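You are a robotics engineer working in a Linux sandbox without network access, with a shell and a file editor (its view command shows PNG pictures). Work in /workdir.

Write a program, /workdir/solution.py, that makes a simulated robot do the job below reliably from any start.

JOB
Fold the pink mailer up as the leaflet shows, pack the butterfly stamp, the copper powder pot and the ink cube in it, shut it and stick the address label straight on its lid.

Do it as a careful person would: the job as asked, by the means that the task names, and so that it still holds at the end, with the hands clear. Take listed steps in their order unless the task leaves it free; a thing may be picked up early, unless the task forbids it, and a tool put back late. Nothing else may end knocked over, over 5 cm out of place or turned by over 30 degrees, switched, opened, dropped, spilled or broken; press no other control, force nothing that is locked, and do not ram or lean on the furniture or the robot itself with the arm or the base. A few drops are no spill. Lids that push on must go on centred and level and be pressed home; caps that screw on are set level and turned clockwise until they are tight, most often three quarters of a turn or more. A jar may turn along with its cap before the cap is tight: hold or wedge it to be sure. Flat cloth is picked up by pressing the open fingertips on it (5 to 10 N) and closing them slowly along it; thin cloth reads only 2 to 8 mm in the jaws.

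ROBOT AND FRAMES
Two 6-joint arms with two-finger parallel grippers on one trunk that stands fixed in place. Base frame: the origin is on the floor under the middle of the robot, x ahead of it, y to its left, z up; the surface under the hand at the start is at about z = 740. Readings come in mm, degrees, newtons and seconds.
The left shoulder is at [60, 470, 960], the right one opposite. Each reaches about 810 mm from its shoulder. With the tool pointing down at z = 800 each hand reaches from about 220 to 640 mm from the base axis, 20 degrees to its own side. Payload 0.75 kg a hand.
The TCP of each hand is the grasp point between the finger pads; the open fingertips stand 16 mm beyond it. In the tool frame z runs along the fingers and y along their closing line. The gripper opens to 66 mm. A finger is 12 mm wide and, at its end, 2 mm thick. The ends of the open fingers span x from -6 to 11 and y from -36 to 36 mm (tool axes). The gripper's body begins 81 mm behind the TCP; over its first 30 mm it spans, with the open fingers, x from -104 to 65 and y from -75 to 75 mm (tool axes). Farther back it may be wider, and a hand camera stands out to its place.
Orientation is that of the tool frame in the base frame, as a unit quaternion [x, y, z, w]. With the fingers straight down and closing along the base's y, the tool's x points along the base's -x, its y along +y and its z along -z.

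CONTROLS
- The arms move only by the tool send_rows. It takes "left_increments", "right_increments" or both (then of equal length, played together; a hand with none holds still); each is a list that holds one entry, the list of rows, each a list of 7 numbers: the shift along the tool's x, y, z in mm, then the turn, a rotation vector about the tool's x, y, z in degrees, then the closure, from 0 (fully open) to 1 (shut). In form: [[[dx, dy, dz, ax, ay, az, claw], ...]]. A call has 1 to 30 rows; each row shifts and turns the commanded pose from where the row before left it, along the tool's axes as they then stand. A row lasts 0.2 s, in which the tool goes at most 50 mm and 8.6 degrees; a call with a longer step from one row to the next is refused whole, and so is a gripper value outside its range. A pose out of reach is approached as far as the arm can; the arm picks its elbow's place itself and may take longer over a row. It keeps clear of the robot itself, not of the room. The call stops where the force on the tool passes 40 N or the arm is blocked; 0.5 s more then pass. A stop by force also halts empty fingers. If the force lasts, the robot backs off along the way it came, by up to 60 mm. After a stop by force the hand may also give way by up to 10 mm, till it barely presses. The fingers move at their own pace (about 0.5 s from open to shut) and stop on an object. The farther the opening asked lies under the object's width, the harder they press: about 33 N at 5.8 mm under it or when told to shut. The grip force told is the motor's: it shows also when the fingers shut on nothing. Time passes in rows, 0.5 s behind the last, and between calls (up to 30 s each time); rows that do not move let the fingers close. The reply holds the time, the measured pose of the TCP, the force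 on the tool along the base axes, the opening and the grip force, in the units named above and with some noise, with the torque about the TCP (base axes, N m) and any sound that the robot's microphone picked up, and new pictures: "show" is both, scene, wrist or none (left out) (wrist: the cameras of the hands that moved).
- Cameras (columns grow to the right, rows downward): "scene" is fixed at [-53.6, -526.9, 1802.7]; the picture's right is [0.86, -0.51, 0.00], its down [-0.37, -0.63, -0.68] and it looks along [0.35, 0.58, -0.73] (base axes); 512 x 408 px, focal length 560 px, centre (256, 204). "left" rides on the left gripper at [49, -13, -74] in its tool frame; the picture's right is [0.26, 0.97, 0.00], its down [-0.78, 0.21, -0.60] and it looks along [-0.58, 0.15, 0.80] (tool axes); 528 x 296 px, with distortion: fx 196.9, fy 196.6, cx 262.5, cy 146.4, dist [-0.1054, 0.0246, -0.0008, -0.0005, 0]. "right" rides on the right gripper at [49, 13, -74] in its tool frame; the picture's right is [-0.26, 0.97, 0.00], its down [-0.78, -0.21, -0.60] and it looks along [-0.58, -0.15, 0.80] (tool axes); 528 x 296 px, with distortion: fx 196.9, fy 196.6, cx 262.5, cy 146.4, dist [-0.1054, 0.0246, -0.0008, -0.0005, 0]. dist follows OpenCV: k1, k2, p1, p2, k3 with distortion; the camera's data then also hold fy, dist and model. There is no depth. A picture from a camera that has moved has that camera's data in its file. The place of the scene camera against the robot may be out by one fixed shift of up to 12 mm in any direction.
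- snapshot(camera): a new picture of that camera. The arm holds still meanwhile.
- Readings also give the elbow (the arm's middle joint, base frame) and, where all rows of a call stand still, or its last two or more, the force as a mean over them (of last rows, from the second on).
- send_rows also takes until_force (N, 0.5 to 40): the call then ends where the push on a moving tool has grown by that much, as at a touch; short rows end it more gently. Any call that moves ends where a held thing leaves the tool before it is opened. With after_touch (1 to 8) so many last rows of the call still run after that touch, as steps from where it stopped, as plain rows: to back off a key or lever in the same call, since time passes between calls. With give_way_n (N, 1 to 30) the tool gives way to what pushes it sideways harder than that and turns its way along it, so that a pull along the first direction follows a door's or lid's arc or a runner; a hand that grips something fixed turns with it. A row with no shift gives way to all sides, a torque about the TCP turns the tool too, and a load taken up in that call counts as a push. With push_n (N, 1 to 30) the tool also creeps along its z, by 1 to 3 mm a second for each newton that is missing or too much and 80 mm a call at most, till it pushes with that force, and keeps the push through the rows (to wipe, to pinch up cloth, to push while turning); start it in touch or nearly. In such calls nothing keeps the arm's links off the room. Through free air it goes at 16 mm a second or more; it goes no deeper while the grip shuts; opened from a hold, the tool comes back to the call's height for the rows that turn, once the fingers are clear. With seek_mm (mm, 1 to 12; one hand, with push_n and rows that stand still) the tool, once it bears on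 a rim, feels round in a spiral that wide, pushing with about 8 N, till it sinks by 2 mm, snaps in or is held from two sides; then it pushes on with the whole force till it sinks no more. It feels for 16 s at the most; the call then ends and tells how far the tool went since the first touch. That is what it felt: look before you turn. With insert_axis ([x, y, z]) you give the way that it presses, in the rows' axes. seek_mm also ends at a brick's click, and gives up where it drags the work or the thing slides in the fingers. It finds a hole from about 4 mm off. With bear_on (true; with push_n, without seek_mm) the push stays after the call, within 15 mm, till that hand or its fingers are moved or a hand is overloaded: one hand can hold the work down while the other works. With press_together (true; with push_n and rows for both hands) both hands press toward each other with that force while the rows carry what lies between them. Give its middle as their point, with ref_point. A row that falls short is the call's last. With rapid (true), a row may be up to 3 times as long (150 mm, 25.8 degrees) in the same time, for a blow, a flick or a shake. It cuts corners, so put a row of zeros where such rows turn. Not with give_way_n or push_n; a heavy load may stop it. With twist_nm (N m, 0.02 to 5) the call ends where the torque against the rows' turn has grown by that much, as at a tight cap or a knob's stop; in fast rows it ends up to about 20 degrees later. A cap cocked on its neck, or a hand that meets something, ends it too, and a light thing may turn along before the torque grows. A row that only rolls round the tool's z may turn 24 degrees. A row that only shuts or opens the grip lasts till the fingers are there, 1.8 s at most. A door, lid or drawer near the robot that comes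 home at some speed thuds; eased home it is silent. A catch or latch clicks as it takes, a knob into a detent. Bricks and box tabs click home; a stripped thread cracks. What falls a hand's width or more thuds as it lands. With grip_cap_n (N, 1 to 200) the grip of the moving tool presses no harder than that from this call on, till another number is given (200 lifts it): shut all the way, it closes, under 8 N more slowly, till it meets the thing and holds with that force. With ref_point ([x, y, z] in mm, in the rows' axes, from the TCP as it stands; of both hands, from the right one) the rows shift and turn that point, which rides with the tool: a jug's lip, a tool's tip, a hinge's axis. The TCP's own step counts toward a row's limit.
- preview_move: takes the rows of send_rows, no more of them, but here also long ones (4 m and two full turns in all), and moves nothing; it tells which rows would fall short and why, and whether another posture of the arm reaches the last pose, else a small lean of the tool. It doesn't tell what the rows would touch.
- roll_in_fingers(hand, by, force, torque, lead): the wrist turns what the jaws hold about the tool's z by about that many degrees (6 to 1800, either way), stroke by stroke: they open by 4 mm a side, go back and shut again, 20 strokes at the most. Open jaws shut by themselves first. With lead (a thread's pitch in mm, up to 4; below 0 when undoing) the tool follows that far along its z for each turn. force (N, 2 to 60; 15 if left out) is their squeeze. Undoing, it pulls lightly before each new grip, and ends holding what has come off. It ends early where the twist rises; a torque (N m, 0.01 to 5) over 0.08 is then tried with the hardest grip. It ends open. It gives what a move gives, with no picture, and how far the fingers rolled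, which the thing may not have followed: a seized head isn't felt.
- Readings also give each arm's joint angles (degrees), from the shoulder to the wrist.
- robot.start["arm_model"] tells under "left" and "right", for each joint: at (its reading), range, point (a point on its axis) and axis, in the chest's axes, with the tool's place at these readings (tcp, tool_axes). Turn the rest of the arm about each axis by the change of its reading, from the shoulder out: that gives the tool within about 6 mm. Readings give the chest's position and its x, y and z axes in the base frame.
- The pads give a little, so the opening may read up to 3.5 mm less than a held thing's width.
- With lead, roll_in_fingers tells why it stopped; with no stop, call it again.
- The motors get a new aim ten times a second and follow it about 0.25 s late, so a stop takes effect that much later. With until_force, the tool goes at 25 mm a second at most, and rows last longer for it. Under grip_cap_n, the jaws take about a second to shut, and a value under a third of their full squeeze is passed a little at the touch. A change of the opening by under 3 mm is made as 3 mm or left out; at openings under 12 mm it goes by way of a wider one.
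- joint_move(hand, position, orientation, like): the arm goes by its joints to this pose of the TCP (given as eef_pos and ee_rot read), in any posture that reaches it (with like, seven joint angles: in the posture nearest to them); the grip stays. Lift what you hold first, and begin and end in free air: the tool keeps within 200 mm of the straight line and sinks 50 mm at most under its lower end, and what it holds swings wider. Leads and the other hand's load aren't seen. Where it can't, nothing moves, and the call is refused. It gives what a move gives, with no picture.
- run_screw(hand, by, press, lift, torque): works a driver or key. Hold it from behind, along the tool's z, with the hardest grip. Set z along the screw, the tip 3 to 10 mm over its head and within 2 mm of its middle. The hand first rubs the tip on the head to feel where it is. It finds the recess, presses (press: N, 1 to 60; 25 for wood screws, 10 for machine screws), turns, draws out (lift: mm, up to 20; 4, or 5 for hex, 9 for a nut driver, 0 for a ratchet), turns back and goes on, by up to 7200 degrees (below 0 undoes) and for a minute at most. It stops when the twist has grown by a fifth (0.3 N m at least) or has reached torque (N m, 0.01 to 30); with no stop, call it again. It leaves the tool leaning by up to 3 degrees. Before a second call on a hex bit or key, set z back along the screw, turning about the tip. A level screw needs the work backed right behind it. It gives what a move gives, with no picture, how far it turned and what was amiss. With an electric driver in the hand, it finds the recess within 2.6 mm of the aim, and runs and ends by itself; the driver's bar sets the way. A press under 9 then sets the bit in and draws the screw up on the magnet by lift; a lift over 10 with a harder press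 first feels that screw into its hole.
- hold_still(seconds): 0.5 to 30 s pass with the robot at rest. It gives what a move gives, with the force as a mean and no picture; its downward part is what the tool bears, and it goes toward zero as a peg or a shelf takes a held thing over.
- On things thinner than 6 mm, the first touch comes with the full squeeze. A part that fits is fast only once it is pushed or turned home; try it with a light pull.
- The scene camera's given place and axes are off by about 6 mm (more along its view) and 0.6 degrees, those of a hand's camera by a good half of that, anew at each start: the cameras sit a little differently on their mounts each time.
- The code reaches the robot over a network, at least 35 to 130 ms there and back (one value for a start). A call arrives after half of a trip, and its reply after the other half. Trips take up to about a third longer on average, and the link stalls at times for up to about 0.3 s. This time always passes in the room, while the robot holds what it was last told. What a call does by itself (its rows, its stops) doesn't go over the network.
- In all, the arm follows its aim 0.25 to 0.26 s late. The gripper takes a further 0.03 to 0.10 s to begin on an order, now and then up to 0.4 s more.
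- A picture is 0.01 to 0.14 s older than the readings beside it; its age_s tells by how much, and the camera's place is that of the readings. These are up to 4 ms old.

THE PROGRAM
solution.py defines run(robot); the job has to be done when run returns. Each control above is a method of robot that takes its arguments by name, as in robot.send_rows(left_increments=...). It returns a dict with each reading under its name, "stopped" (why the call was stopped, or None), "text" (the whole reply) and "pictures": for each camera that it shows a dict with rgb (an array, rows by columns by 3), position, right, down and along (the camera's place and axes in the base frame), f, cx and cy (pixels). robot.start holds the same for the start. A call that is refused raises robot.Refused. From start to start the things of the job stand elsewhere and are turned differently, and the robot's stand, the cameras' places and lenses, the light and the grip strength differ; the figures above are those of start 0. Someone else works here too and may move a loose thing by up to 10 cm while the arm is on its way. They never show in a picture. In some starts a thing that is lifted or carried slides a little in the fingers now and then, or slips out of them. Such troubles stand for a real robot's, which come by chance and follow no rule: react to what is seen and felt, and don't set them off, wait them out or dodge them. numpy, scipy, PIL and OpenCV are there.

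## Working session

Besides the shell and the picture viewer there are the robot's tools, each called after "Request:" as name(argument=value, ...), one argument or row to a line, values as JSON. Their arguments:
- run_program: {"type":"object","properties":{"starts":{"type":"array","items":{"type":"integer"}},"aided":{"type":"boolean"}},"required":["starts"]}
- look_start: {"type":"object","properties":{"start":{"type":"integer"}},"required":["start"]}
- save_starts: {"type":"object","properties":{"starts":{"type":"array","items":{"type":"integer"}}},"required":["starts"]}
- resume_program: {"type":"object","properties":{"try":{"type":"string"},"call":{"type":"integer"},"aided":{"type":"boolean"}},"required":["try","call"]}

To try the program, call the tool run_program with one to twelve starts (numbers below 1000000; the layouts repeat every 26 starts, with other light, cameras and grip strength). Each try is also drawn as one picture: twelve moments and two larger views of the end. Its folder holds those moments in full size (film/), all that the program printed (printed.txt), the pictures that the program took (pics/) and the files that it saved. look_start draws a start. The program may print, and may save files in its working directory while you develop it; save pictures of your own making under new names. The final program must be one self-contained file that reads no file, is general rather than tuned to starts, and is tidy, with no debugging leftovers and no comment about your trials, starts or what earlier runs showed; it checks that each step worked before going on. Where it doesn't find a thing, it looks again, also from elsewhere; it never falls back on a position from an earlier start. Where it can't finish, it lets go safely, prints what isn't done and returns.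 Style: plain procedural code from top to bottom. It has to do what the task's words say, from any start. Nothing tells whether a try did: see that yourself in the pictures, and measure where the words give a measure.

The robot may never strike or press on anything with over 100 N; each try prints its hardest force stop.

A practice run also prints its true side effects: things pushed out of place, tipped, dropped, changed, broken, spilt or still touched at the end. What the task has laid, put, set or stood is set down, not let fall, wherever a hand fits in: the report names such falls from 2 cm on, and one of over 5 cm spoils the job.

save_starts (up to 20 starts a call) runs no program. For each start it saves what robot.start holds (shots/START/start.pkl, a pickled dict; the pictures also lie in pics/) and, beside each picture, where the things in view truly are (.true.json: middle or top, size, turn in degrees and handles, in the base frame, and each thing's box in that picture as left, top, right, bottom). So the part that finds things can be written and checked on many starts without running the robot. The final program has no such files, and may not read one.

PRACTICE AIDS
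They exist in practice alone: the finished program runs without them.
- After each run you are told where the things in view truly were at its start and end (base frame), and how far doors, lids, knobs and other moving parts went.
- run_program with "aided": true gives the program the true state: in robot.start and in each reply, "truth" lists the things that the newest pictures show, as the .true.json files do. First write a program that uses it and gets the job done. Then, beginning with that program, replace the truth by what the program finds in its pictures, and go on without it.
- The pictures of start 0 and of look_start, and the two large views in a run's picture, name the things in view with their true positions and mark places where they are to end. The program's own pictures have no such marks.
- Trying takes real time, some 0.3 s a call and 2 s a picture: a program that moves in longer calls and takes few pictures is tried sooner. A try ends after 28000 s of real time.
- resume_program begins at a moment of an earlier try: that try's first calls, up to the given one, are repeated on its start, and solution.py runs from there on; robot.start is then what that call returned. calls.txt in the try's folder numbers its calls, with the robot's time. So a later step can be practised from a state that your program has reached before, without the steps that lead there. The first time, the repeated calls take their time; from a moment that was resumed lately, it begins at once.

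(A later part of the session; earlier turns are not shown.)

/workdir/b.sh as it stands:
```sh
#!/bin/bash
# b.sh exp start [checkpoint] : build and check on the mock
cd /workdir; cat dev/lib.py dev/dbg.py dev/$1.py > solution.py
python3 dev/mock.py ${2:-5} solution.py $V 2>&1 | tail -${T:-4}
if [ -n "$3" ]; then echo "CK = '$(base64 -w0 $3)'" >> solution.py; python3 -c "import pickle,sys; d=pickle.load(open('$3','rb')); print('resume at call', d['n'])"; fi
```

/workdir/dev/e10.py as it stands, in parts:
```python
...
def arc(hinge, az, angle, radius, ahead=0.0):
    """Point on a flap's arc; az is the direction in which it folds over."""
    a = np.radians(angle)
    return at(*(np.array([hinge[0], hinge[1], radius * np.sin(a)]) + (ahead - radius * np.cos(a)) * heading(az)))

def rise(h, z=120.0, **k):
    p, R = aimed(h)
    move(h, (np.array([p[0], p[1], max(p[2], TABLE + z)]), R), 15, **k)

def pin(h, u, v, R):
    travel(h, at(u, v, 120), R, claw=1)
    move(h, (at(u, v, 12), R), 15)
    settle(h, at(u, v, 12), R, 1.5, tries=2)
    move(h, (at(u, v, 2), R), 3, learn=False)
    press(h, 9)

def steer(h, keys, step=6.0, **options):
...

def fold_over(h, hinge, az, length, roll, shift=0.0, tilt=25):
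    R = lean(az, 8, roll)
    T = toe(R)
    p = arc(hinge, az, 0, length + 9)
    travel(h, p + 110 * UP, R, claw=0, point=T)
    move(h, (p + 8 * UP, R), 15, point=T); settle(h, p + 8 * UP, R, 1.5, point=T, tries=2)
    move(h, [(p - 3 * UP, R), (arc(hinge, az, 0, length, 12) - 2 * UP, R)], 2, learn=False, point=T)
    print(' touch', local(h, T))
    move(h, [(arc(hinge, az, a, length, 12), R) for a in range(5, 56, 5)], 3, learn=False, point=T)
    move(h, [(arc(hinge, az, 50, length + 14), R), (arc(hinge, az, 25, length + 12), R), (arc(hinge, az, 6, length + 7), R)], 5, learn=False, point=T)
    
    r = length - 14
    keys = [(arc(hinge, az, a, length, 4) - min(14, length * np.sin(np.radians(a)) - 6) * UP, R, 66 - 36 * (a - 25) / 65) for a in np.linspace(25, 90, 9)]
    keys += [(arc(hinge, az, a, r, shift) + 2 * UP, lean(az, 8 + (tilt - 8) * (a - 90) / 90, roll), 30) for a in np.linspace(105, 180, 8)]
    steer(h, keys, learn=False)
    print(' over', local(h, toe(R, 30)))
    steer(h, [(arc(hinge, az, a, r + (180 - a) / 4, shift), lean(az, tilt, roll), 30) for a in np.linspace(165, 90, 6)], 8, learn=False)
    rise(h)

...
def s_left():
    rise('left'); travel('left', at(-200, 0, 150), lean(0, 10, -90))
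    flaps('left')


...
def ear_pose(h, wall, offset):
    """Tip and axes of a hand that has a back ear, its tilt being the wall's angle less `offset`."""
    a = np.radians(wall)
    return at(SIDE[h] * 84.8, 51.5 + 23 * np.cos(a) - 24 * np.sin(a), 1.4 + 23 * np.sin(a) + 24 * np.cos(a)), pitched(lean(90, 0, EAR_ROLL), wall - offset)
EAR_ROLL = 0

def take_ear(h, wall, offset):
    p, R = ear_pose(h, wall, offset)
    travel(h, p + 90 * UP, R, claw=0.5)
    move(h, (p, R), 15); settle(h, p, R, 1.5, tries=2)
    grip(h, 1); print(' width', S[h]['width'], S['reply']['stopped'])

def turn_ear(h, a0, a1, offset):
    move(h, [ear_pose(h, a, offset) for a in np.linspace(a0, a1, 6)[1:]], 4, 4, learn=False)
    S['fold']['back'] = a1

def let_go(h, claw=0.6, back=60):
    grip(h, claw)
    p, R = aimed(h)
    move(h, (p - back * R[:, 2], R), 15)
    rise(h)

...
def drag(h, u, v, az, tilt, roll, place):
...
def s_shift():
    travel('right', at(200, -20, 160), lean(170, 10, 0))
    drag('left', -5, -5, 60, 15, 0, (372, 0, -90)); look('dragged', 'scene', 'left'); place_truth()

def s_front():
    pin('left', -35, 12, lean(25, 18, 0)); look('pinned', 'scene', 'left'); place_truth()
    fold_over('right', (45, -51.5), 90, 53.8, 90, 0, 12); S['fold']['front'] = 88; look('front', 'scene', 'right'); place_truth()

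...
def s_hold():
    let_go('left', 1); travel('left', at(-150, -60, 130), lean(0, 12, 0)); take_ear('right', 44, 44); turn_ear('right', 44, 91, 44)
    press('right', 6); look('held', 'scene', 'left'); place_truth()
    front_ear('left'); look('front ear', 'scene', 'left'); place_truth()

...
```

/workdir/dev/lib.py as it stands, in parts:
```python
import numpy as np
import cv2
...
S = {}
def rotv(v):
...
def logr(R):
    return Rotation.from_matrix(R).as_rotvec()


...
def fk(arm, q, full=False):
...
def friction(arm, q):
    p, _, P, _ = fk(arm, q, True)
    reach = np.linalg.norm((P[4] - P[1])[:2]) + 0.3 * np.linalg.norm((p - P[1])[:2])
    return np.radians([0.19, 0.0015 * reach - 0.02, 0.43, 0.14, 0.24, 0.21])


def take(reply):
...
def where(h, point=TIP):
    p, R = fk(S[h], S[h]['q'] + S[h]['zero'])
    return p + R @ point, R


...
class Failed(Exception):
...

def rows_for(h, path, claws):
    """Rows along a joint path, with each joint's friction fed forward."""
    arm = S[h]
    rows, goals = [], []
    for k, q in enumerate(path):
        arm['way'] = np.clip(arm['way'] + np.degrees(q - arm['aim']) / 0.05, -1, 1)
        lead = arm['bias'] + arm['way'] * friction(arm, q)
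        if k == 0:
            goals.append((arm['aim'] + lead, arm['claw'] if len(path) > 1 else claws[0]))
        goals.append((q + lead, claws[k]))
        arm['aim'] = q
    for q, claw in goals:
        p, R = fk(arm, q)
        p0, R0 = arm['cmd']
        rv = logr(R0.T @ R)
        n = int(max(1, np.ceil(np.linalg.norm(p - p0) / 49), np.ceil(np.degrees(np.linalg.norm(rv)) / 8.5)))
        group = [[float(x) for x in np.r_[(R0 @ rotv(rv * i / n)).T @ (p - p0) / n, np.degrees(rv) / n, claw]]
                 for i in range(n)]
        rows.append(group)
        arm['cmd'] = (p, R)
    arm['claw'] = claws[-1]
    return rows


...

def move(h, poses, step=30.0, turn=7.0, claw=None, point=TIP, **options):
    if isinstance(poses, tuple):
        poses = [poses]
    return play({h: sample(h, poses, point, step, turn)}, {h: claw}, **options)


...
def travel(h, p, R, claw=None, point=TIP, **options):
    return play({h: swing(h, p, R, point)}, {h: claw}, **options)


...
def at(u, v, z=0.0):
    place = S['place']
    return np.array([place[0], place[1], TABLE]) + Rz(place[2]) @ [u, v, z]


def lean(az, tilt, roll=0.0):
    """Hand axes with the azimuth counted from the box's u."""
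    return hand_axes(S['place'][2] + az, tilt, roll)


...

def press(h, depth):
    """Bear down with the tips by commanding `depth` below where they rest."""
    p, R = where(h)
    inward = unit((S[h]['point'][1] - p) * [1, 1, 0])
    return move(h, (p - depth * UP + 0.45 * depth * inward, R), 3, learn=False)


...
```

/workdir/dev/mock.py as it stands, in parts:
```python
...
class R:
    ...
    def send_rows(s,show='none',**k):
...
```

View /workdir/start0/pics/000_scene.png

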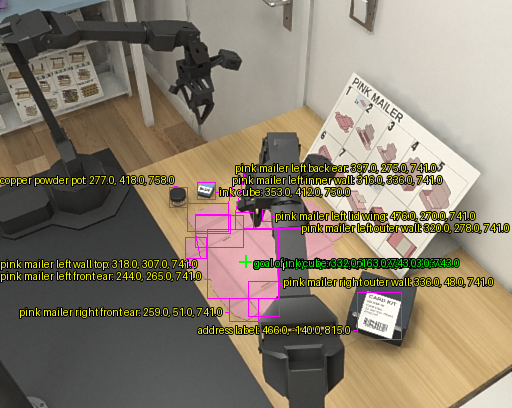

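```bash
cd /workdir && ls runs/016_start5 runs/016_start5/film runs/016_start5/pics && cat runs/016_start5/printed.txt | head -60 && ls tmp && T=40 ./b.sh e10 5
```

```text
runs/016_start5:
calls.txt
ck_s_known.pkl
ck_s_left.pkl
ck_s_raise.pkl
ck_s_right.pkl
film
film.png
pics
printed.txt
solution.py

runs/016_start5/film:
00_0s.png
01_17s.png
02_37s.png
03_53s.png
04_73s.png
05_84s.png
06_98s.png
07_120s.png
08_149s.png
09_168s.png
10_186s.png
11_193s.png

runs/016_start5/pics:
000_left.json
000_left.png
000_right.json
000_right.png
000_scene.json
000_scene.png
010_scene.json
010_scene.png
026_right.json
026_right.png
041_scene.json
041_scene.png
042_right.json
042_right.png
052_scene.json
052_scene.png
067_left.json
067_left.png
081_scene.json
081_scene.png
082_left.json
082_left.png
091_scene.json
091_scene.png
097_scene.json
097_scene.png
098_left.json
098_left.png
100_scene.json
100_scene.png
101_left.json
101_left.png
102_scene.json
102_scene.png
103_left.json
103_left.png
107_scene.json
107_scene.png
108_left.json
108_left.png
== s_known done, call 2
[16s] pinned [390.0, 16.0, 741.0] y-90.0 t0
 touch [130.1  79.3   1.4]
 over [50.8 73.6  8.9]
[48s] back ear [392.0, 18.0, 741.0] y-88.0 t0 Rbe=93
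 touch [195.7  27.1   1.5]
 over [106.5  26.3   7.4]
[78s] side [393.0, 22.0, 741.0] y-88.0 t0 Rin=84 Rtop=10 Rout=1
== s_right done, call 30
[93s] pinned [392.0, 24.0, 741.0] y-88.0 t0 Rbe=93 Rout=1 Rtop=10 Rin=84
 touch [-131.3   78.6    2.4]
 over [-50.6  74.6  10.3]
[123s] back ear [395.0, 23.0, 741.0] y-90.0 t0 Rbe=93 Rout=1 Rin=84 Lbe=92
 touch [-197.2   28.1    2.3]
 over [-107.6   25.6    8.2]
[154s] side [395.0, 22.0, 741.0] y-90.0 t0 Rbe=93 Rout=1 Rin=84 Lin=84 Ltop=10 Lbe=92 Rtop=10
== s_left done, call 61
[39.3 -5.7  4.1]
[168s] pinned [394.0, 21.0, 741.0] y-90.0 t0 Rout=1 Rbe=93 Rtop=10 Rin=84 Lin=84 Lbe=92 Ltop=10
width 2.3
[-94.6  59.3  29.6] 2.7
[183s] raise [388.0, 25.0, 742.0] y-86.0 t0 Lbe=90 Rout=1 Rbe=93 Lin=84 B=17 Ltop=10
[-97.8  41.7  33.4] 3.1
[186s] raise [383.0, 25.0, 741.0] y-82.0 t0 Lbe=89 Rout=1 Rbe=93 Lin=84 Ltop=10 B=34
[186s] held [383.0, 25.0, 741.0] y-82.0 t0 Lbe=88 Rout=1 Rbe=93 Lin=84 Ltop=10 B=34
[193s] free [387.0, 20.0, 741.0] y-85.0 t0 Rout=1 Rbe=93 B=11 Rfe=1 Lbe=89 Rtop=10 Rin=84 Lin=84
== s_raise done, call 85
a.png
a1.py
a10.py
a2.py
a3.py
a3b.py
a4.py
a5.py
a6.py
a7.py
a8.py
a9.py
avg.npy
b.png
cal.pkl
ck_s_front.pkl
ck_s_hold.pkl
ck_s_known.pkl
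ck_s_left.pkl
ck_s_raise.pkl
ck_s_right.pkl
ck_s_roll.pkl
ck_s_shift.pkl
feed.py
fit5.pkl
fit5b.pkl
geo.py
m0.png
m1.png
m2.png
mont.py
mp.py
pics.pkl
plat.py
tmpl.py
top.py
vis.py
CLOSE 16 right {'feeder': -10} ['move', 'fold_over', 'flaps', 's_right']
CLOSE 17 right {'feeder': -10} ['move', 'fold_over', 'flaps', 's_right']
CLOSE 18 right {'feeder': 5} ['move', 'fold_over', 'flaps', 's_right']
CLOSE 19 right {'feeder': -9} ['move', 'fold_over', 'flaps', 's_right']
CLOSE 20 right {'feeder': -8} ['steer', 'fold_over', 'flaps', 's_right']
CLOSE 28 right {'right inner': -4} ['move', 'press', 'pin', 'flaps', 's_left']
CLOSE 49 left {'left back ear': 0} ['grip', 'take_ear', 's_raise']
CLOSE 53 right {'right back ear': 1} ['grip', 'take_ear', 's_raise']
CLOSE 76 right {'other': 8} ['move', 'fold_over', 's_front']
CLOSE 77 right {'other': 2} ['move', 'fold_over', 's_front']
CLOSE 78 right {'other': 11} ['move', 'fold_over', 's_front']
CLOSE 79 right {'other': -4} ['steer', 'fold_over', 's_front']
CLOSE 80 right {'other': -14} ['steer', 'fold_over', 's_front']
CLOSE 82 left {'left front ear': 1} ['grip', 'let_go', 's_hold']
CLOSE 88 right {'right back ear': 2} ['grip', 'take_ear', 's_hold']
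CLOSE 89 right {'front': 2} ['move', 'turn_ear', 's_hold']
CLOSE 90 right {'front': 1} ['move', 'press', 's_hold']
CLOSE 94 left {'front': 2} ['front_ear', 's_hold']
CLOSE 95 left {'front': 2} ['grip', 'front_ear', 's_hold']
CLOSE 108 left {'front': 2, 'left front ear': -11} ['steer', 'roll', 's_roll']
CLOSE 109 left {'left front ear': -10} ['grip', 'roll', 's_roll']
calls 109 pics 36 t 304
```

```bash
cd /workdir && sed -i "s/pin('left', -35, 12, lean(25, 18, 0))/pin('left', -48, 8, lean(20, 20, 0))/; s/fold_over('right', (45, -51.5)/fold_over('right', (52, -51.5)/" dev/e10.py && T=14 ./b.sh e10 5 runs/016_start5/ck_s_left.pkl
```

```text
CLOSE 20 right {'feeder': -8} ['steer', 'fold_over', 'flaps', 's_right']
CLOSE 28 right {'right inner': -4} ['move', 'press', 'pin', 'flaps', 's_left']
CLOSE 49 left {'left back ear': 0} ['grip', 'take_ear', 's_raise']
CLOSE 53 right {'right back ear': 1} ['grip', 'take_ear', 's_raise']
CLOSE 79 right {'other': -3} ['steer', 'fold_over', 's_front']
CLOSE 80 right {'other': -11} ['steer', 'fold_over', 's_front']
CLOSE 88 right {'right back ear': 2} ['grip', 'take_ear', 's_hold']
CLOSE 89 right {'front': 2} ['move', 'turn_ear', 's_hold']
CLOSE 90 right {'front': 1} ['move', 'press', 's_hold']
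CLOSE 94 left {'front': 2} ['front_ear', 's_hold']
CLOSE 95 left {'front': 2} ['grip', 'front_ear', 's_hold']
CLOSE 108 left {'front': 2, 'left front ear': -11} ['steer', 'roll', 's_roll']
CLOSE 109 left {'left front ear': -10} ['grip', 'roll', 's_roll']
calls 109 pics 36 t 304
resume at call 61
```

Request:
resume_program(
  try="016_start5",
  call=61,
  aided=true,
)

```text
start 5: the program crashed; ended at 325 s after 86 calls; force stops 0; side effects: kit box right back ear is still touched; kit box left side is still touched; kit box left roll is still touched; kit box left inner is still touched; picture: runs/017_start5/film.png
truly, at the start (base frame, mm): pink mailer middle [389.0, 17.0, 741.0], turned -90.0 degrees; butterfly stamp middle [602.0, 315.0, 752.0], turned -46.0 degrees; pink mailer inside top [393.0, 17.0, 743.0], turned -90.0 degrees; copper powder pot middle [434.0, 269.0, 758.0], turned 44.0 degrees; ink cube middle [339.0, 267.0, 750.0], turned 86.0 degrees; address label middle [443.0, -284.0, 815.0], turned -119.0 degrees; pink mailer left inner wall middle [388.0, 190.0, 741.0], turned to 0.0 degrees (shut 90.0, open 0.0); pink mailer left wall top middle [388.0, 161.0, 741.0], turned to -0.0 degrees (shut 90.0, open 0.0); pink mailer left outer wall middle [388.0, 132.0, 741.0], turned to -0.0 degrees (shut 90.0, open 0.0); pink mailer left back ear middle [465.0, 124.0, 741.0], turned to 0.0 degrees (shut 90.0, open 0.0); pink mailer left front ear middle [312.0, 123.0, 741.0], turned to -0.0 degrees (shut 90.0, open 0.0); pink mailer front wall middle [311.0, 16.0, 741.0], turned to 0.0 degrees (shut 90.0, open 0.0); pink mailer right front ear middle [313.0, -91.0, 741.0], turned to -0.0 degrees (shut 90.0, open 0.0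); pink mailer left lid wing middle [543.0, 114.0, 741.0], turned to 0.0 degrees (shut 90.0, open 0.0); pink mailer right outer wall middle [390.0, -98.0, 741.0], turned to -0.0 degrees (shut 90.0, open 0.0); pink mailer right wall top middle [390.0, -128.0, 741.0], turned to -0.0 degrees (shut 90.0, open 0.0)
truly, at the end (base frame, mm): pink mailer middle [380.0, -4.0, 744.0], turned -81.0 degrees; butterfly stamp middle [602.0, 315.0, 752.0], turned -46.0 degrees; pink mailer inside top [384.0, -4.0, 746.0], turned -81.0 degrees; copper powder pot middle [439.0, 278.0, 758.0], turned 45.0 degrees; address label middle [443.0, -284.0, 815.0], turned -119.0 degrees; pink mailer left inner wall middle [366.0, 87.0, 800.0], turned to 124.6 degrees (shut 90.0, open 0.0); pink mailer right back ear middle [425.0, -82.0, 769.0], turned to 96.3 degrees (shut 90.0, open 0.0); pink mailer left wall top middle [362.0, 111.0, 796.0], turned to -7.8 degrees (shut 90.0, open 0.0); pink mailer left outer wall middle [364.0, 96.0, 770.0], turned to 58.6 degrees (shut 90.0, open 0.0); pink mailer left back ear middle [399.0, 84.0, 774.0], turned to 89.7 degrees (shut 90.0, open 0.0); pink mailer right outer wall middle [398.0, -118.0, 741.0], turned to 1.8 degrees (shut 90.0, open 0.0); pink mailer right inner wall middle [403.0, -149.0, 768.0], turned to 83.5 degrees (shut 90.0, open 0.0); pink mailer right wall top middle [403.0, -147.0, 742.0], turned to 9.9 degrees (shut 90.0, open 0.0); pink mailer right lid wing middle [458.0, -93.0, 844.0], turned to 0.0 degrees (shut 90.0, open 0.0); pink mailer left front ear middle [288.0, 89.0, 748.0], turned to 0.8 degrees (shut 90.0, open 0.0); pink mailer left lid wing middle [428.0, 97.0, 850.0], turned to 0.0 degrees (shut 90.0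, open 0.0)
truly, parts that move: pink mailer left inner wall turns from 90 (shut) to 0 (open) degrees: 0 at the start, 0 to 154.2 on the way, 124.6 at the end; pink mailer left wall top turns from 90 (shut) to 0 (open) degrees: -0 at the start, -7.8 to 25.8 on the way, -7.8 at the end; pink mailer left outer wall turns from 90 (shut) to 0 (open) degrees: -0 at the start, -0.1 to 78.4 on the way, 58.6 at the end; pink mailer left back ear turns from 90 (shut) to 0 (open) degrees: 0 at the start, 0 to 172 on the way, 89.7 at the end; pink mailer left front ear turns from 90 (shut) to 0 (open) degrees: -0 at the start, -0 to 0.8 on the way, 0.8 at the end; pink mailer front wall turns from 90 (shut) to 0 (open) degrees: 0 at the start, 0 to 1.4 on the way, 1.4 at the end; pink mailer right front ear turns from 90 (shut) to 0 (open) degrees: -0 at the start, -0 to 0.8 on the way, 0.8 at the end; pink mailer left lid wing turns from 90 (shut) to 0 (open) degrees: 0 at the start, 0 to 0 on the way, 0 at the end
Lin=84 Ltop=10 B=44 Rbe=92 Rin=84
 width 2.0 None
[184s] stroke 2 [387.0, 24.0, 747.0] y-87.0 t5 Rbe=91 Rout=1 Rin=84 Rtop=10 B=87 Lbe=90 Rfe=1 Lin=84
[193s] free [397.0, 23.0, 741.0] y-89.0 t0 Rbe=88 Lbe=90 Lin=84 Rin=84 B=38 Ltop=10 Rtop=10
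== s_raise done, call 84
[213s] dragged [378.0, 6.0, 741.0] y-89.0 t0 F=1 B=36 Lbe=90 Rbe=88 Rin=84 Lin=84 Rfe=1 Rtop=10
== s_shift done, call 94
[224s] pinned [380.0, 3.0, 741.0] y-89.0 t0 Lbe=90 B=36 Ltop=10 Lin=84 F=1 Rbe=88 Rin=84
 touch [  52.2 -100.7   -3.5]
 over [ 51.9 -12.6   4.2]
[261s] front [385.0, 3.0, 741.0] y-86.0 t0 Lbe=90 B=36 Ltop=10 Lin=84 F=1 Lfe=1 Rfe=1 Rin=84 Rbe=88
== s_front done, call 114
 width 2.0 None
[282s] held [381.0, 7.0, 744.0] y-85.0 t1 Rbe=91 Rout=1 Rin=84 Rtop=10 B=82 Rfe=1 Lin=84
 width 0.0
[294s]  ear [380.0, 7.0, 742.0] y-85.0 t0 Rbe=90 Rout=1 Rin=84 Lfe=1 Rtop=10 F=1 Lbe=90 B=83
[298s] front ear [380.0, 7.0, 742.0] y-85.0 t0 Rbe=90 Rout=1 Rin=84 Rtop=10 B=83 Rfe=1 F=1
== s_hold done, call 135
 touch [-146.8  -10.5    2.9]
[314s]  lift [378.0, 3.0, 743.0] y-83.0 t1 Lin=84 Rbe=93 Ltop=10 Lout=37 Rout=1 Lbe=90 Rin=84 Rtop=10
[318s]  rest [378.0, 3.0, 742.0] y-83.0 t1 Lin=84 Ltop=10 Rbe=93 Lout=14 Rout=1 Rin=84 Lbe=90 Rtop=10 Lfe=1
[323s]  raised [376.0, 1.0, 743.0] y-81.0 t1 Lin=84 Rbe=95 Ltop=7 Lout=78 Rout=1 Lbe=90 Rin=84 Rtop=10 B=84
Traceback (most recent call last):
  File "solution.py", line 803, in run
    staged(robot, [s_known, s_right, s_left, s_raise, s_shift, s_front, s_hold, s_roll])
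    ~~~~~~^^^^^^^^^^^^^^^^^^^^^^^^^^^^^^^^^^^^^^^^^^^^^^^^^^^^^^^^^^^^^^^^^^^^^^^^^^^^^^
  File "solution.py", line 604, in staged
    f()
    ~^^
  File "solution.py", line 800, in s_roll
    roll('left')
    ~~~~^^^^^^^^
  File "solution.py", line 796, in roll
    steer(h, [(at(s * 90, v, z - w * np.sin(np.radians(tilt))), axes(tilt, 22), w)], 3, learn=False); state(' curl', h)
    ~~~~~^^^^^^^^^^^^^^^^^^^^^^^^^^^^^^^^^^^^^^^^^^^^^^^^^^^^^^^^^^^^^^^^^^^^^^^^^^^^^^^^^^^^^^^^^^^
  File "solution.py", line 659, in steer
    return play({h: path}, {h: np.clip(claws, 0, 1)}, **options)
  File "solution.py", line 210, in play
    raise Failed(reply['stopped'])
<run_path>.Failed: stopped in row 4 (left hand): the held thing left the tool; the commanded pose is now the measured one
```

```bash
cd /workdir && cat runs/017_start5/printed.txt | head -12; ls runs/017_start5/pics | grep png | tr '\n' ' '; cat tmp/mp.py
```

```text
 width 2.0 None
[170s] stroke 1 [393.0, 22.0, 746.0] y-89.0 t4 Lbe=90 Lin=84 Ltop=10 B=44 Rbe=92 Rin=84
 width 2.0 None
[184s] stroke 2 [387.0, 24.0, 747.0] y-87.0 t5 Rbe=91 Rout=1 Rin=84 Rtop=10 B=87 Lbe=90 Rfe=1 Lin=84
[193s] free [397.0, 23.0, 741.0] y-89.0 t0 Rbe=88 Lbe=90 Lin=84 Rin=84 B=38 Ltop=10 Rtop=10
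== s_raise done, call 84
[213s] dragged [378.0, 6.0, 741.0] y-89.0 t0 F=1 B=36 Lbe=90 Rbe=88 Rin=84 Lin=84 Rfe=1 Rtop=10
== s_shift done, call 94
[224s] pinned [380.0, 3.0, 741.0] y-89.0 t0 Lbe=90 B=36 Ltop=10 Lin=84 F=1 Rbe=88 Rin=84
 touch [  52.2 -100.7   -3.5]
 over [ 51.9 -12.6   4.2]
[261s] front [385.0, 3.0, 741.0] y-86.0 t0 Lbe=90 B=36 Ltop=10 Lin=84 F=1 Lfe=1 Rfe=1 Rin=84 Rbe=88
083_left.png 092_scene.png 093_left.png 102_scene.png 103_right.png 108_scene.png 109_right.png 119_scene.png 120_left.png 127_scene.png 128_left.png 141_scene.png 142_right.png 153_scene.png 154_left.png 160_left.png 164_scene.png 165_left.png 172_left.png 174_left.png 176_scene.png 177_left.png import sys, glob, numpy as np, cv2
# usage: mp.py out cols scale files...
out,cols,sc=sys.argv[1],int(sys.argv[2]),float(sys.argv[3])
ims=[]
for f in sys.argv[4:]:
    im=cv2.imread(f); im=cv2.resize(im,None,fx=sc,fy=sc,interpolation=cv2.INTER_CUBIC if sc>1 else cv2.INTER_AREA)
    cv2.putText(im,f.split('/')[-1][:-4],(4,16),0,0.55,(0,255,255),2); ims.append(im)
H=max(i.shape[0] for i in ims);W=max(i.shape[1] for i in ims)
ims=[cv2.copyMakeBorder(i,0,H-i.shape[0],0,W-i.shape[1],0) for i in ims]
while len(ims)%cols: ims.append(np.zeros_like(ims[0]))
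cv2.imwrite(out,np.vstack([np.hstack(ims[i:i+cols]) for i in range(0,len(ims),cols)]))
```

View /workdir/runs/017_start5/film.png

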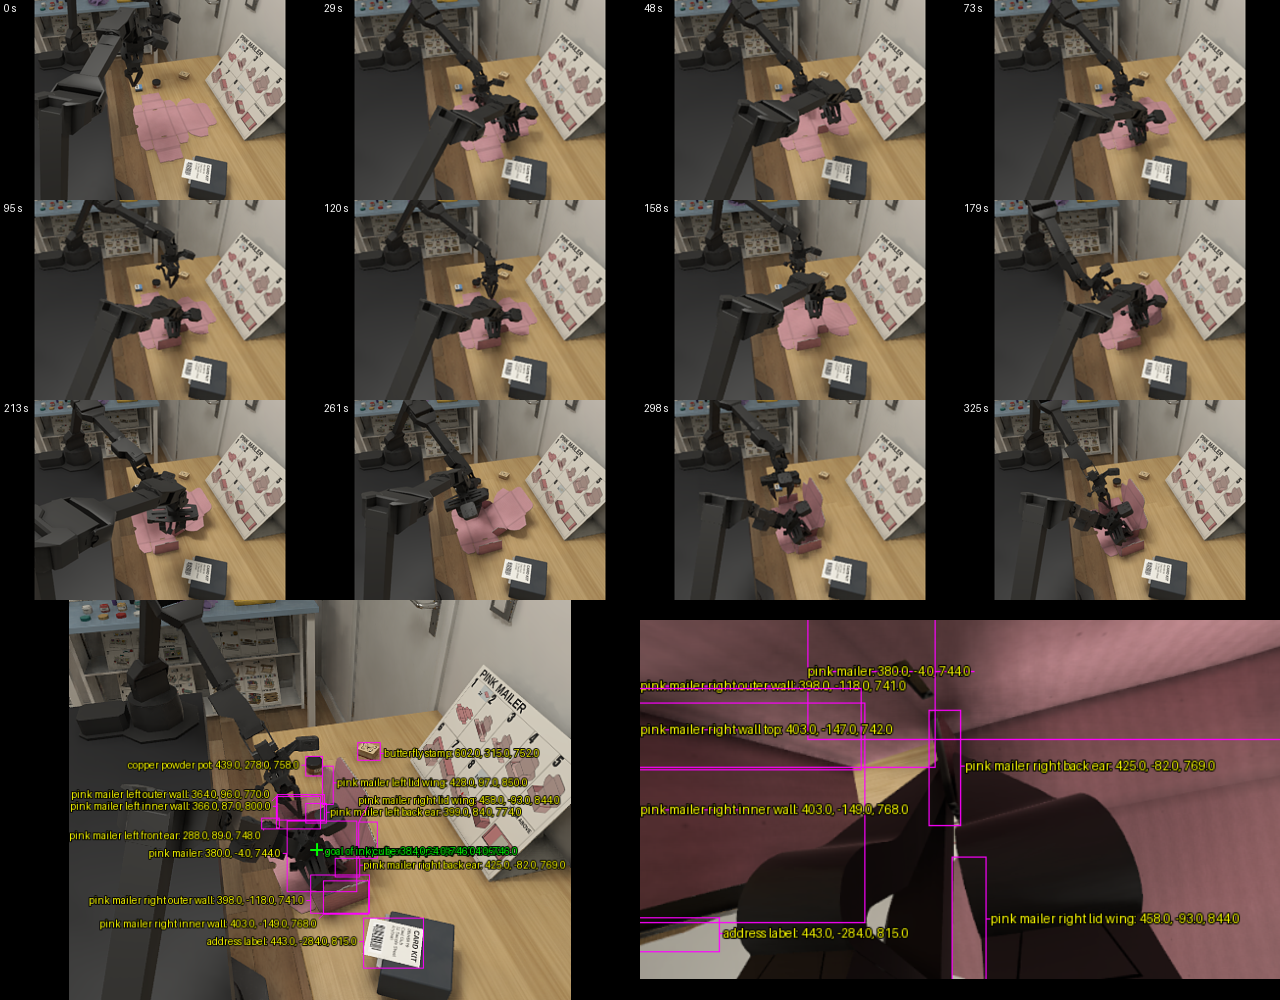

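```bash
cd /workdir && P=runs/017_start5/pics; python3 tmp/mp.py tmp/a.png 3 0.9 $P/128_left.png $P/142_right.png $P/154_left.png $P/172_left.png $P/174_left.png $P/177_left.png
```

```text
(no output)
```

View /workdir/tmp/a.png

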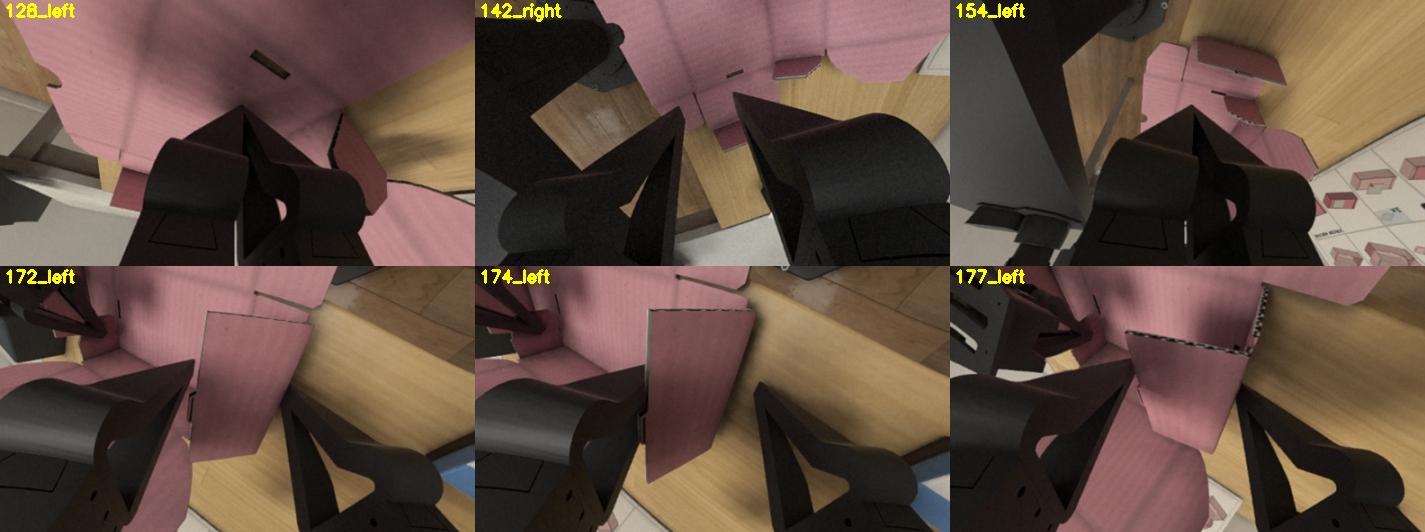

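```bash
cd /workdir && python3 - <<'E'
s=open('dev/lib.py').read()
a=s.index('def rows_for'); b=s.index('def move(')
s=s[:a]+'''def goals_for(h, path, claws):
    """Commanded poses along a joint path, with each joint's friction fed forward."""
    arm = S[h]
    goals = []
    for k, q in enumerate(path):
        arm['way'] = np.clip(arm['way'] + np.degrees(q - arm['aim']) / 0.05, -1, 1)
        lead = arm['bias'] + arm['way'] * friction(arm, q)
        if k == 0:
            goals.append(fk(arm, arm['aim'] + lead) + (arm['claw'] if len(path) > 1 else claws[0],))
        goals.append(fk(arm, q + lead) + (claws[k],))
        arm['aim'] = q
    arm['claw'] = claws[-1]
    return goals


def rows_to(h, p, R, claw):
    """Rows that take the commanded pose to a goal."""
    p0, R0 = S[h]['cmd']
    rv = logr(R0.T @ R)
    n = int(max(1, np.ceil(np.linalg.norm(p - p0) / 49), np.ceil(np.degrees(np.linalg.norm(rv)) / 8.5)))
    S[h]['cmd'] = (p, R)
    return [[float(x) for x in np.r_[(R0 @ rotv(rv * i / n)).T @ (p - p0) / n, np.degrees(rv) / n, claw]] for i in range(n)]


def play(paths, claws=None, show='none', learn=True, carrying=False, **options):
    """Send joint paths of one or both hands, stretched to the same length."""
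    n = max(len(p) for p in paths.values())
    goals, before = {}, {}
    for h, path in paths.items():
        full = np.array([S[h]['aim']] + list(path))
        t = np.linspace(0, len(path), n + 1)[1:]
        path = np.stack([np.interp(t, np.arange(len(full)), full[:, j]) for j in range(6)], 1)
        claw = (claws or {}).get(h)
        before[h] = S[h]['q'].copy()
        goals[h] = goals_for(h, path, list(np.broadcast_to(S[h]['claw'] if claw is None else claw, n)))
    k = 0
    while k <= n:
        rows, index = {h: [] for h in paths}, []
        while k <= n and len(index) < 27:
            group = {h: rows_to(h, *goals[h][k]) for h in paths}
            m = max(len(g) for g in group.values())
            for h, g in group.items():
                rows[h] += g + [[0.0] * 6 + g[-1][6:]] * (m - len(g))
            index += [k] * m
            k += 1
        reply = take(S['robot'].send_rows(show=show if k > n else 'none', **options,
                                          **{h + '_increments': [r] for h, r in rows.items()}))
        if reply['stopped']:
            print('STOP', reply['stopped'])
            for h in paths:
                S[h]['cmd'] = S[h]['read']
            row = re.search(r'row (\\d+)', reply['stopped'])
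            if carrying or not row or 'left the tool' not in reply['stopped']:
                for h in paths:
                    S[h]['aim'], S[h]['way'] = S[h]['q'].copy(), np.zeros(6)
                raise Failed(reply['stopped'])
            k = index[int(row.group(1)) - 1]
        extra = [x for x in reply['text'].split('\\n') if x.split(':')[0] not in reply and 'allow a turn' not in x]
        if extra and 'picture' not in extra[0]:
            print('TEXT', str(extra)[:300])
    if learn:
        for h in paths:
            arm = S[h]
            sliding = (np.abs(arm['way']) > 0.99) & ((arm['q'] - before[h]) * arm['way'] > np.radians(0.1))
            error = arm['aim'] - arm['q']
            arm['bias'] += np.where(sliding, 0.8 * error, 0)
            arm['aim'] = np.where(sliding, arm['aim'] - 0.8 * error, arm['aim'])
    return reply


'''+s[b:]
s=s.replace('import numpy as np','import re\n\nimport numpy as np',1)
open('dev/lib.py','w').write(s)
s=open('dev/e10.py').read()
s=s.replace("drag('left', -5, -5, 60, 15, 0, (372, 0, -90))","drag('left', -5, -5, 60, 20, 0, (408, 0, -90))")
s=s.replace("def pin(h, u, v, R):\n    travel(h, at(u, v, 120), R, claw=1)","def pin(h, u, v, R, claw=1, depth=9):\n    travel(h, at(u, v, 120), R, claw=claw)").replace("    press(h, 9)\n","    press(h, depth)\n")
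s=s.replace("pin('left', -48, 8, lean(20, 20, 0))","pin('left', -50, 8, lean(15, 25, 0), 0.3, 15)")
s=s.replace("take_ear('right', 44, 44); turn_ear('right', 44, 91, 44)","take_ear('right', 36, 44); turn_ear('right', 36, 94, 44)")
s=s.replace("let_go('left', 1); travel","rise('left'); travel")
open('dev/e10.py','w').write(s)
E
T=14 ./b.sh e10 5 runs/017_start5/ck_s_raise.pkl; sed -n 82,86p runs/017_start5/calls.txt | cut -c1-150
```

```text
CLOSE 82 right {'other': 12} ['steer', 'fold_over', 's_front']
CLOSE 83 right {'other': -3} ['steer', 'fold_over', 's_front']
CLOSE 85 left {'front': -4, 'left front ear': 0, 'left back ear': -12, 'left inner': -3} ['move', 'rise', 's_hold']
CLOSE 88 right {'lid': -4, 'tuck': -6, 'right wing': -2} ['move', 'take_ear', 's_hold']
CLOSE 89 right {'lid': -4, 'tuck': -6, 'right back ear': 2, 'right wing': -2} ['grip', 'take_ear', 's_hold']
CLOSE 90 right {'front': 0, 'right front ear': 3} ['move', 'turn_ear', 's_hold']
CLOSE 91 right {'front': -5, 'right front ear': -3} ['move', 'press', 's_hold']
CLOSE 95 left {'front': 1} ['front_ear', 's_hold']
CLOSE 96 left {'front': 1} ['grip', 'front_ear', 's_hold']
CLOSE 107 left {'tuck': 3} ['steer', 'roll', 's_roll']
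CLOSE 108 left {'lid': 2, 'tuck': 1} ['steer', 'roll', 's_roll']
CLOSE 109 left {'front': 2, 'left front ear': -11} ['steer', 'roll', 's_roll']
CLOSE 110 left {'left front ear': -10} ['grip', 'roll', 's_roll']
calls 110 pics 36 t 304
resume at call 84
82 193.1 s send_rows
83 193.2 s snapshot
84 193.2 s snapshot
85 197.2 s send_rows
86 201.0 s send_rows
```

```bash
cd /workdir && python3 - <<'E'
s=open('dev/e10.py').read()
s=s.replace("def fold_over(h, hinge, az, length, roll, shift=0.0, tilt=25):","def fold_over(h, hinge, az, length, roll, shift=0.0, tilt=25, second=None):")
s=s.replace("    \n    r = length - 14\n","    if second:\n        hinge = second\n        move(h, (arc(hinge, az, 6, length + 7), R), 8, learn=False, point=T)\n    r = length - 14\n")
s=s.replace("pin('left', -50, 8, lean(15, 25, 0), 0.3, 15)","pin('left', -35, 16, lean(15, 28, 0), 1, 15)")
s=s.replace("fold_over('right', (52, -51.5), 90, 53.8, 90, 0, 12)","fold_over('right', (-25, -51.5), 90, 53.8, 90, 0, 12, (66, -51.5))")
s=s.replace("rise('left'); travel('left', at(-150, -60, 130)","let_go('left', 1); travel('left', at(-150, -60, 130)")
s=s.replace("take_ear('right', 36, 44); turn_ear('right', 36, 94, 44)","take_ear('right', 36, 36); turn_ear('right', 36, 94, 36)")
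open('dev/e10.py','w').write(s)
E
T=14 ./b.sh e10 5 runs/017_start5/ck_s_raise.pkl
```

```text
CLOSE 81 right {'other': -5} ['move', 'fold_over', 's_front']
CLOSE 82 right {'other': 11} ['steer', 'fold_over', 's_front']
CLOSE 84 right {'other': 5} ['steer', 'fold_over', 's_front']
CLOSE 86 left {'front': 1, 'left back ear': -1} ['grip', 'let_go', 's_hold']
CLOSE 92 right {'right back ear': 1} ['grip', 'take_ear', 's_hold']
CLOSE 93 right {'table': 8, 'front': -10, 'right front ear': -8} ['move', 'turn_ear', 's_hold']
CLOSE 94 right {'table': 2, 'front': -12, 'right front ear': -12} ['move', 'press', 's_hold']
CLOSE 98 left {'front': 1} ['front_ear', 's_hold']
CLOSE 99 left {'front': 1} ['grip', 'front_ear', 's_hold']
CLOSE 110 left {'tuck': 3} ['steer', 'roll', 's_roll']
CLOSE 111 left {'lid': 2, 'tuck': 1} ['steer', 'roll', 's_roll']
CLOSE 112 left {'front': 2, 'left front ear': -11} ['steer', 'roll', 's_roll']
CLOSE 113 left {'left front ear': -10} ['grip', 'roll', 's_roll']
calls 113 pics 36 t 310
resume at call 84
```

```bash
cd /workdir && python3 - <<'E'
s=open('dev/e10.py').read()
s=s.replace("lean(90, 0, EAR_ROLL)","lean(90, 0, S.get('ear roll', 0))").replace("EAR_ROLL = 0\n","")
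s=s.replace("take_ear('right', 36, 36); turn_ear('right', 36, 94, 36)","S['ear roll'] = 180; take_ear('right', 36, 46); turn_ear('right', 36, 94, 46)")
s=s.replace("51.5 + 23 * np.cos(a) - 24 * np.sin(a), 1.4 + 23 * np.sin(a) + 24 * np.cos(a)","51.5 + 26 * np.cos(a) - 20 * np.sin(a), 1.4 + 26 * np.sin(a) + 20 * np.cos(a)")
s=s.replace("fold_over('right', (-25, -51.5)","fold_over('right', (22, -51.5)").replace("pin('left', -35, 16, lean(15, 28, 0), 1, 15)","pin('left', -30, 16, lean(10, 28, 0), 1, 15)")
open('dev/e10.py','w').write(s)
E
T=14 ./b.sh e10 5 runs/017_start5/ck_s_raise.pkl
```

```text
CLOSE 80 right {'other': 1} ['move', 'fold_over', 's_front']
CLOSE 82 right {'other': 7} ['steer', 'fold_over', 's_front']
CLOSE 84 right {'other': 0} ['steer', 'fold_over', 's_front']
CLOSE 86 left {'front': 0, 'left back ear': -2} ['grip', 'let_go', 's_hold']
CLOSE 93 right {'right back ear': 2} ['grip', 'take_ear', 's_hold']
CLOSE 94 right {'table': 11, 'front': 0, 'right front ear': 2} ['move', 'turn_ear', 's_hold']
CLOSE 95 right {'table': 5, 'front': -5, 'right front ear': -3} ['move', 'press', 's_hold']
CLOSE 99 left {'front': 1} ['front_ear', 's_hold']
CLOSE 100 left {'front': 1} ['grip', 'front_ear', 's_hold']
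CLOSE 111 left {'tuck': 3} ['steer', 'roll', 's_roll']
CLOSE 112 left {'lid': 2, 'tuck': 1} ['steer', 'roll', 's_roll']
CLOSE 113 left {'front': 2, 'left front ear': -11} ['steer', 'roll', 's_roll']
CLOSE 114 left {'left front ear': -10} ['grip', 'roll', 's_roll']
calls 114 pics 36 t 315
resume at call 84
```

Request:
resume_program(
  try="017_start5",
  call=84,
  aided=true,
)

```text
start 5: the program ran to its end; ended at 344 s after 79 calls; force stops 0; side effects: kit box right back ear is still touched; kit box left roll is still touched; kit box left inner is still touched; picture: runs/018_start5/film.png
truly, at the start (base frame, mm): pink mailer middle [389.0, 17.0, 741.0], turned -90.0 degrees; butterfly stamp middle [602.0, 315.0, 752.0], turned -46.0 degrees; pink mailer inside top [393.0, 17.0, 743.0], turned -90.0 degrees; copper powder pot middle [434.0, 269.0, 758.0], turned 44.0 degrees; ink cube middle [339.0, 267.0, 750.0], turned 86.0 degrees; address label middle [443.0, -284.0, 815.0], turned -119.0 degrees; pink mailer left inner wall middle [388.0, 190.0, 741.0], turned to 0.0 degrees (shut 90.0, open 0.0); pink mailer left wall top middle [388.0, 161.0, 741.0], turned to -0.0 degrees (shut 90.0, open 0.0); pink mailer left outer wall middle [388.0, 132.0, 741.0], turned to -0.0 degrees (shut 90.0, open 0.0); pink mailer left back ear middle [465.0, 124.0, 741.0], turned to 0.0 degrees (shut 90.0, open 0.0); pink mailer left front ear middle [312.0, 123.0, 741.0], turned to -0.0 degrees (shut 90.0, open 0.0); pink mailer front wall middle [311.0, 16.0, 741.0], turned to 0.0 degrees (shut 90.0, open 0.0); pink mailer right front ear middle [313.0, -91.0, 741.0], turned to -0.0 degrees (shut 90.0, open 0.0); pink mailer left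 lid wing middle [543.0, 114.0, 741.0], turned to 0.0 degrees (shut 90.0, open 0.0); pink mailer right outer wall middle [390.0, -98.0, 741.0], turned to -0.0 degrees (shut 90.0, open 0.0); pink mailer right wall top middle [390.0, -128.0, 741.0], turned to -0.0 degrees (shut 90.0, open 0.0)
truly, at the end (base frame, mm): pink mailer middle [403.0, 4.0, 741.0], turned -84.0 degrees; butterfly stamp middle [602.0, 315.0, 752.0], turned -46.0 degrees; pink mailer inside top [407.0, 5.0, 743.0], turned -84.0 degrees; copper powder pot middle [439.0, 278.0, 758.0], turned 45.0 degrees; ink cube middle [339.0, 267.0, 750.0], turned 86.0 degrees; address label middle [443.0, -284.0, 815.0], turned -119.0 degrees; pink mailer left inner wall middle [395.0, 83.0, 793.0], turned to 118.2 degrees (shut 90.0, open 0.0); pink mailer right back ear middle [440.0, -76.0, 765.0], turned to 94.5 degrees (shut 90.0, open 0.0); pink mailer left wall top middle [392.0, 107.0, 796.0], turned to 1.5 degrees (shut 90.0, open 0.0); pink mailer left outer wall middle [393.0, 99.0, 767.0], turned to 74.0 degrees (shut 90.0, open 0.0); pink mailer right outer wall middle [415.0, -110.0, 742.0], turned to 1.0 degrees (shut 90.0, open 0.0); pink mailer left back ear middle [426.0, 81.0, 766.0], turned to 118.6 degrees (shut 90.0, open 0.0); pink mailer right inner wall middle [418.0, -141.0, 769.0], turned to 83.4 degrees (shut 90.0, open 0.0); pink mailer right wall top middle [418.0, -140.0, 743.0], turned to 9.8 degrees (shut 90.0, open 0.0); pink mailer right lid wing middle [460.0, -87.0, 845.0], turned to 0.0 degrees (shut 90.0, open 0.0); pink mailer left front ear middle [316.0, 103.0, 742.0], turned to 0.8 degrees (shut 90.0, open 0.0)
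truly, parts that move: pink mailer left inner wall turns from 90 (shut) to 0 (open) degrees: 0 at the start, 0 to 121.6 on the way, 118.2 at the end; pink mailer left wall top turns from 90 (shut) to 0 (open) degrees: -0 at the start, -6.8 to 10 on the way, 1.5 at the end; pink mailer left outer wall turns from 90 (shut) to 0 (open) degrees: -0 at the start, -0 to 74 on the way, 74 at the end; pink mailer left back ear turns from 90 (shut) to 0 (open) degrees: 0 at the start, 0 to 119.4 on the way, 118.6 at the end; pink mailer left front ear turns from 90 (shut) to 0 (open) degrees: -0 at the start, -0 to 0.8 on the way, 0.8 at the end; pink mailer front wall turns from 90 (shut) to 0 (open) degrees: 0 at the start, 0 to 1.5 on the way, 1.4 at the end; pink mailer right front ear turns from 90 (shut) to 0 (open) degrees: -0 at the start, -0 to 0.8 on the way, 0.8 at the end; pink mailer left lid wing turns from 90 (shut) to 0 (open) degrees: 0 at the start, -2.8 to 0 on the way, -1.5 at the end
[214s] dragged [409.0, 4.0, 741.0] y-89.0 t0 B=36 Lbe=90 F=1 Rbe=88 Rin=84 Lin=84 Lfe=1 Rtop=10
== s_shift done, call 95
[225s] pinned [411.0, 2.0, 741.0] y-89.0 t0 B=36 Lbe=90 F=1 Ltop=10 Lin=84 Lfe=1 Rbe=88
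 touch [  22.1 -110.5   -2.6]
 over [ 68.5 -12.1   4.5]
[264s] front [412.0, 2.0, 741.0] y-89.0 t0 B=36 Lbe=90 F=1 Ltop=10 Lin=84 Lfe=1 Rbe=88 Rin=84 Rfe=1
== s_front done, call 116
 width 2.0 None
[291s] held [406.0, 6.0, 744.0] y-87.0 t2 Rbe=92 Rin=83 Rtop=10 B=92 Rfe=1 Lin=83 F=2
 width 0.0
[303s]  ear [405.0, 7.0, 743.0] y-86.0 t1 Rbe=93 Rin=83 Lfe=1 Rtop=10 F=1 Lbe=90 B=92 Lin=83
[308s] front ear [405.0, 7.0, 743.0] y-86.0 t1 Rbe=93 Rin=83 Rtop=10 B=92 Rfe=1 Lbe=90 F=1
== s_hold done, call 138
 touch [-146.9   -9.8    3.1]
[324s]  lift [404.0, 3.0, 743.0] y-84.0 t1 Lin=83 Rbe=96 Ltop=10 Lout=36 Rout=1 Lbe=90 Rin=83 Rtop=10 B=93
[328s]  rest [403.0, 3.0, 742.0] y-84.0 t1 Lin=83 Rbe=96 Ltop=10 Lout=14 Rout=1 Lbe=90 Rin=83 Rtop=10 B=93 Lfe=1
[333s]  raised [400.0, 0.0, 743.0] y-82.0 t1 Lin=80 Rbe=98 Ltop=8 Lout=74 Rout=1 Lbe=90 Rin=83 Lwing=-3 Rtop=10
[335s]  curl [402.0, -6.0, 744.0] y-80.0 t1 Lin=113 Rbe=100 Ltop=-7 Lout=60 Lbe=90 Rout=1 Rin=83 Lwing=-2 Rtop=10
[337s]  curl [403.0, -4.0, 743.0] y-81.0 t1 Lin=117 Rbe=99 Ltop=-4 Lout=64 Lbe=90 Rout=1 Rin=83 Rtop=10 Lwing=-2
[339s]  curl [404.0, -5.0, 745.0] y-81.0 t2 Lin=122 Rbe=99 Ltop=-3 Lout=70 Lbe=113 Rout=2 Rin=83 Rtop=10 Lwing=-2
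[341s]  curl [406.0, -5.0, 742.0] y-82.0 t0 Lin=119 Rbe=99 Lout=73 Lbe=119 Rout=2 Rin=83 Rtop=10 Lfe=1
[343s]  curl [403.0, 3.0, 741.0] y-84.0 t0 Lin=118 Rbe=96 Ltop=1 Lout=74 Rout=2 Lbe=119 Rin=83 Rtop=10 Lfe=1
 width 48.4  [184.2, -251.0, 1134.1]
left joints allow a turn about the tool's z of: [260.0, -90.0]
chest position: [0.0, -0.2, 959.9]
chest axes: [[1.0, 0.0, 0.0002], [0.0, 1.0, 0.0001], [-0.0002, -0.0001, 1.0]]
[344s] rolled [403.0, 4.0, 741.0] y-84.0 t0 Lin=118 Rbe=94 Ltop=2 Lout=74 Rout=1 Lbe=119 Rin=83 Rtop=10 Lfe=1
== s_roll done, call 163
```

```bash
cd /workdir && cat tmp/top.py; cat tmp/vis.py | head -60; ls runs/018_start5/pics | grep png | tr '\n' ' '
```

```text
import sys; sys.path.insert(0,'tmp')
from vis import *
ims=[]
for s in map(int,sys.argv[1:]):
    p=load(f'shots/{s}/pics/000_scene'); sc=0.3
    y,x=np.meshgrid(np.arange(620,-620,-1/sc),np.arange(900,180,-1/sc))
    uv=project(p,np.stack([x,y,0*x+740],-1)).astype(np.float32)
    im=cv2.remap(p['rgb'],uv[...,0]-.5,uv[...,1]-.5,cv2.INTER_LINEAR)[:,:,::-1].copy()
    for X in range(200,900,100): cv2.line(im,(0,int((900-X)*sc)),(400,int((900-X)*sc)),(255,255,0) if X==300 else (120,120,0),1)
    cv2.line(im,(int(620*sc),0),(int(620*sc),300),(120,120,0),1)
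    cv2.putText(im,str(s),(4,16),0,0.6,(0,255,255),2); ims.append(im)
while len(ims)%5: ims.append(0*ims[0])
cv2.imwrite('tmp/a.png',np.vstack([np.hstack(ims[i:i+5]) for i in range(0,len(ims),5)]))
import numpy as np, cv2, json, pickle
from scipy.spatial.transform import Rotation as Rot
def load(path):
    p=json.load(open(path+'.json')); p['rgb']=cv2.imread(path+'.png')[:,:,::-1].copy(); return p
def cam_pose(p):
    R=np.array([p['right'],p['down'],p['along']],float).T
    U,_,V=np.linalg.svd(R); return np.array(p['position'],float),U@V
def project(p,P,c=None,R=None):
    if c is None: c,R=cam_pose(p)
    q=(P-c)@R; z=np.maximum(q[...,2],1e-3); x=q[...,0]/z; y=q[...,1]/z
    if 'dist' in p:
        k1,k2,p1,p2,k3=p['dist']; r2=np.minimum(x*x+y*y,6)
        k=1+k1*r2+k2*r2*r2
        x,y=x*k+2*p1*x*y+p2*(r2+2*x*x),y*k+p1*(r2+2*y*y)+2*p2*x*y
    return np.stack([p['f']*x+p['cx'],p.get('fy',p['f'])*y+p['cy']],-1)
def Rz(a):
    a=np.radians(a); return np.array([[np.cos(a),-np.sin(a),0],[np.sin(a),np.cos(a),0],[0,0,1]])
def truth(s):
    th={}
    for c in ['scene','left','right']:
        for x in json.load(open(f'shots/{s}/pics/000_{c}.true.json'))['things']: th[x['name']]=x
    return th
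def rectify(p,o,yaw,sc=2,c=None,R=None,z=742.5,box=(-230,230,-130,280)):
    u,v=np.meshgrid(np.arange(box[0],box[1],1/sc),np.arange(box[3],box[2],-1/sc))
    P=np.stack([u,v,0*u],-1)@Rz(yaw).T+[o[0],o[1],z]
    uv=project(p,P,c,R).astype(np.float32)
    return cv2.remap(p['rgb'],uv[...,0]-0.5,uv[...,1]-0.5,cv2.INTER_CUBIC)
111_right.png 123_scene.png 124_left.png 130_scene.png 131_left.png 147_scene.png 148_right.png 160_scene.png 161_left.png 167_left.png 171_scene.png 172_left.png 180_left.png 182_left.png 184_scene.png 185_left.png 187_left.png 189_left.png 191_left.png 193_left.png 195_left.png 197_scene.png 198_left.png 
```

```bash
cd /workdir && P=runs/018_start5/pics; python3 tmp/mp.py tmp/a.png 3 0.9 $P/124_left.png $P/131_left.png $P/148_right.png $P/161_left.png $P/185_left.png $P/187_left.png $P/189_left.png $P/191_left.png $P/195_left.png
```

```text
(no output)
```

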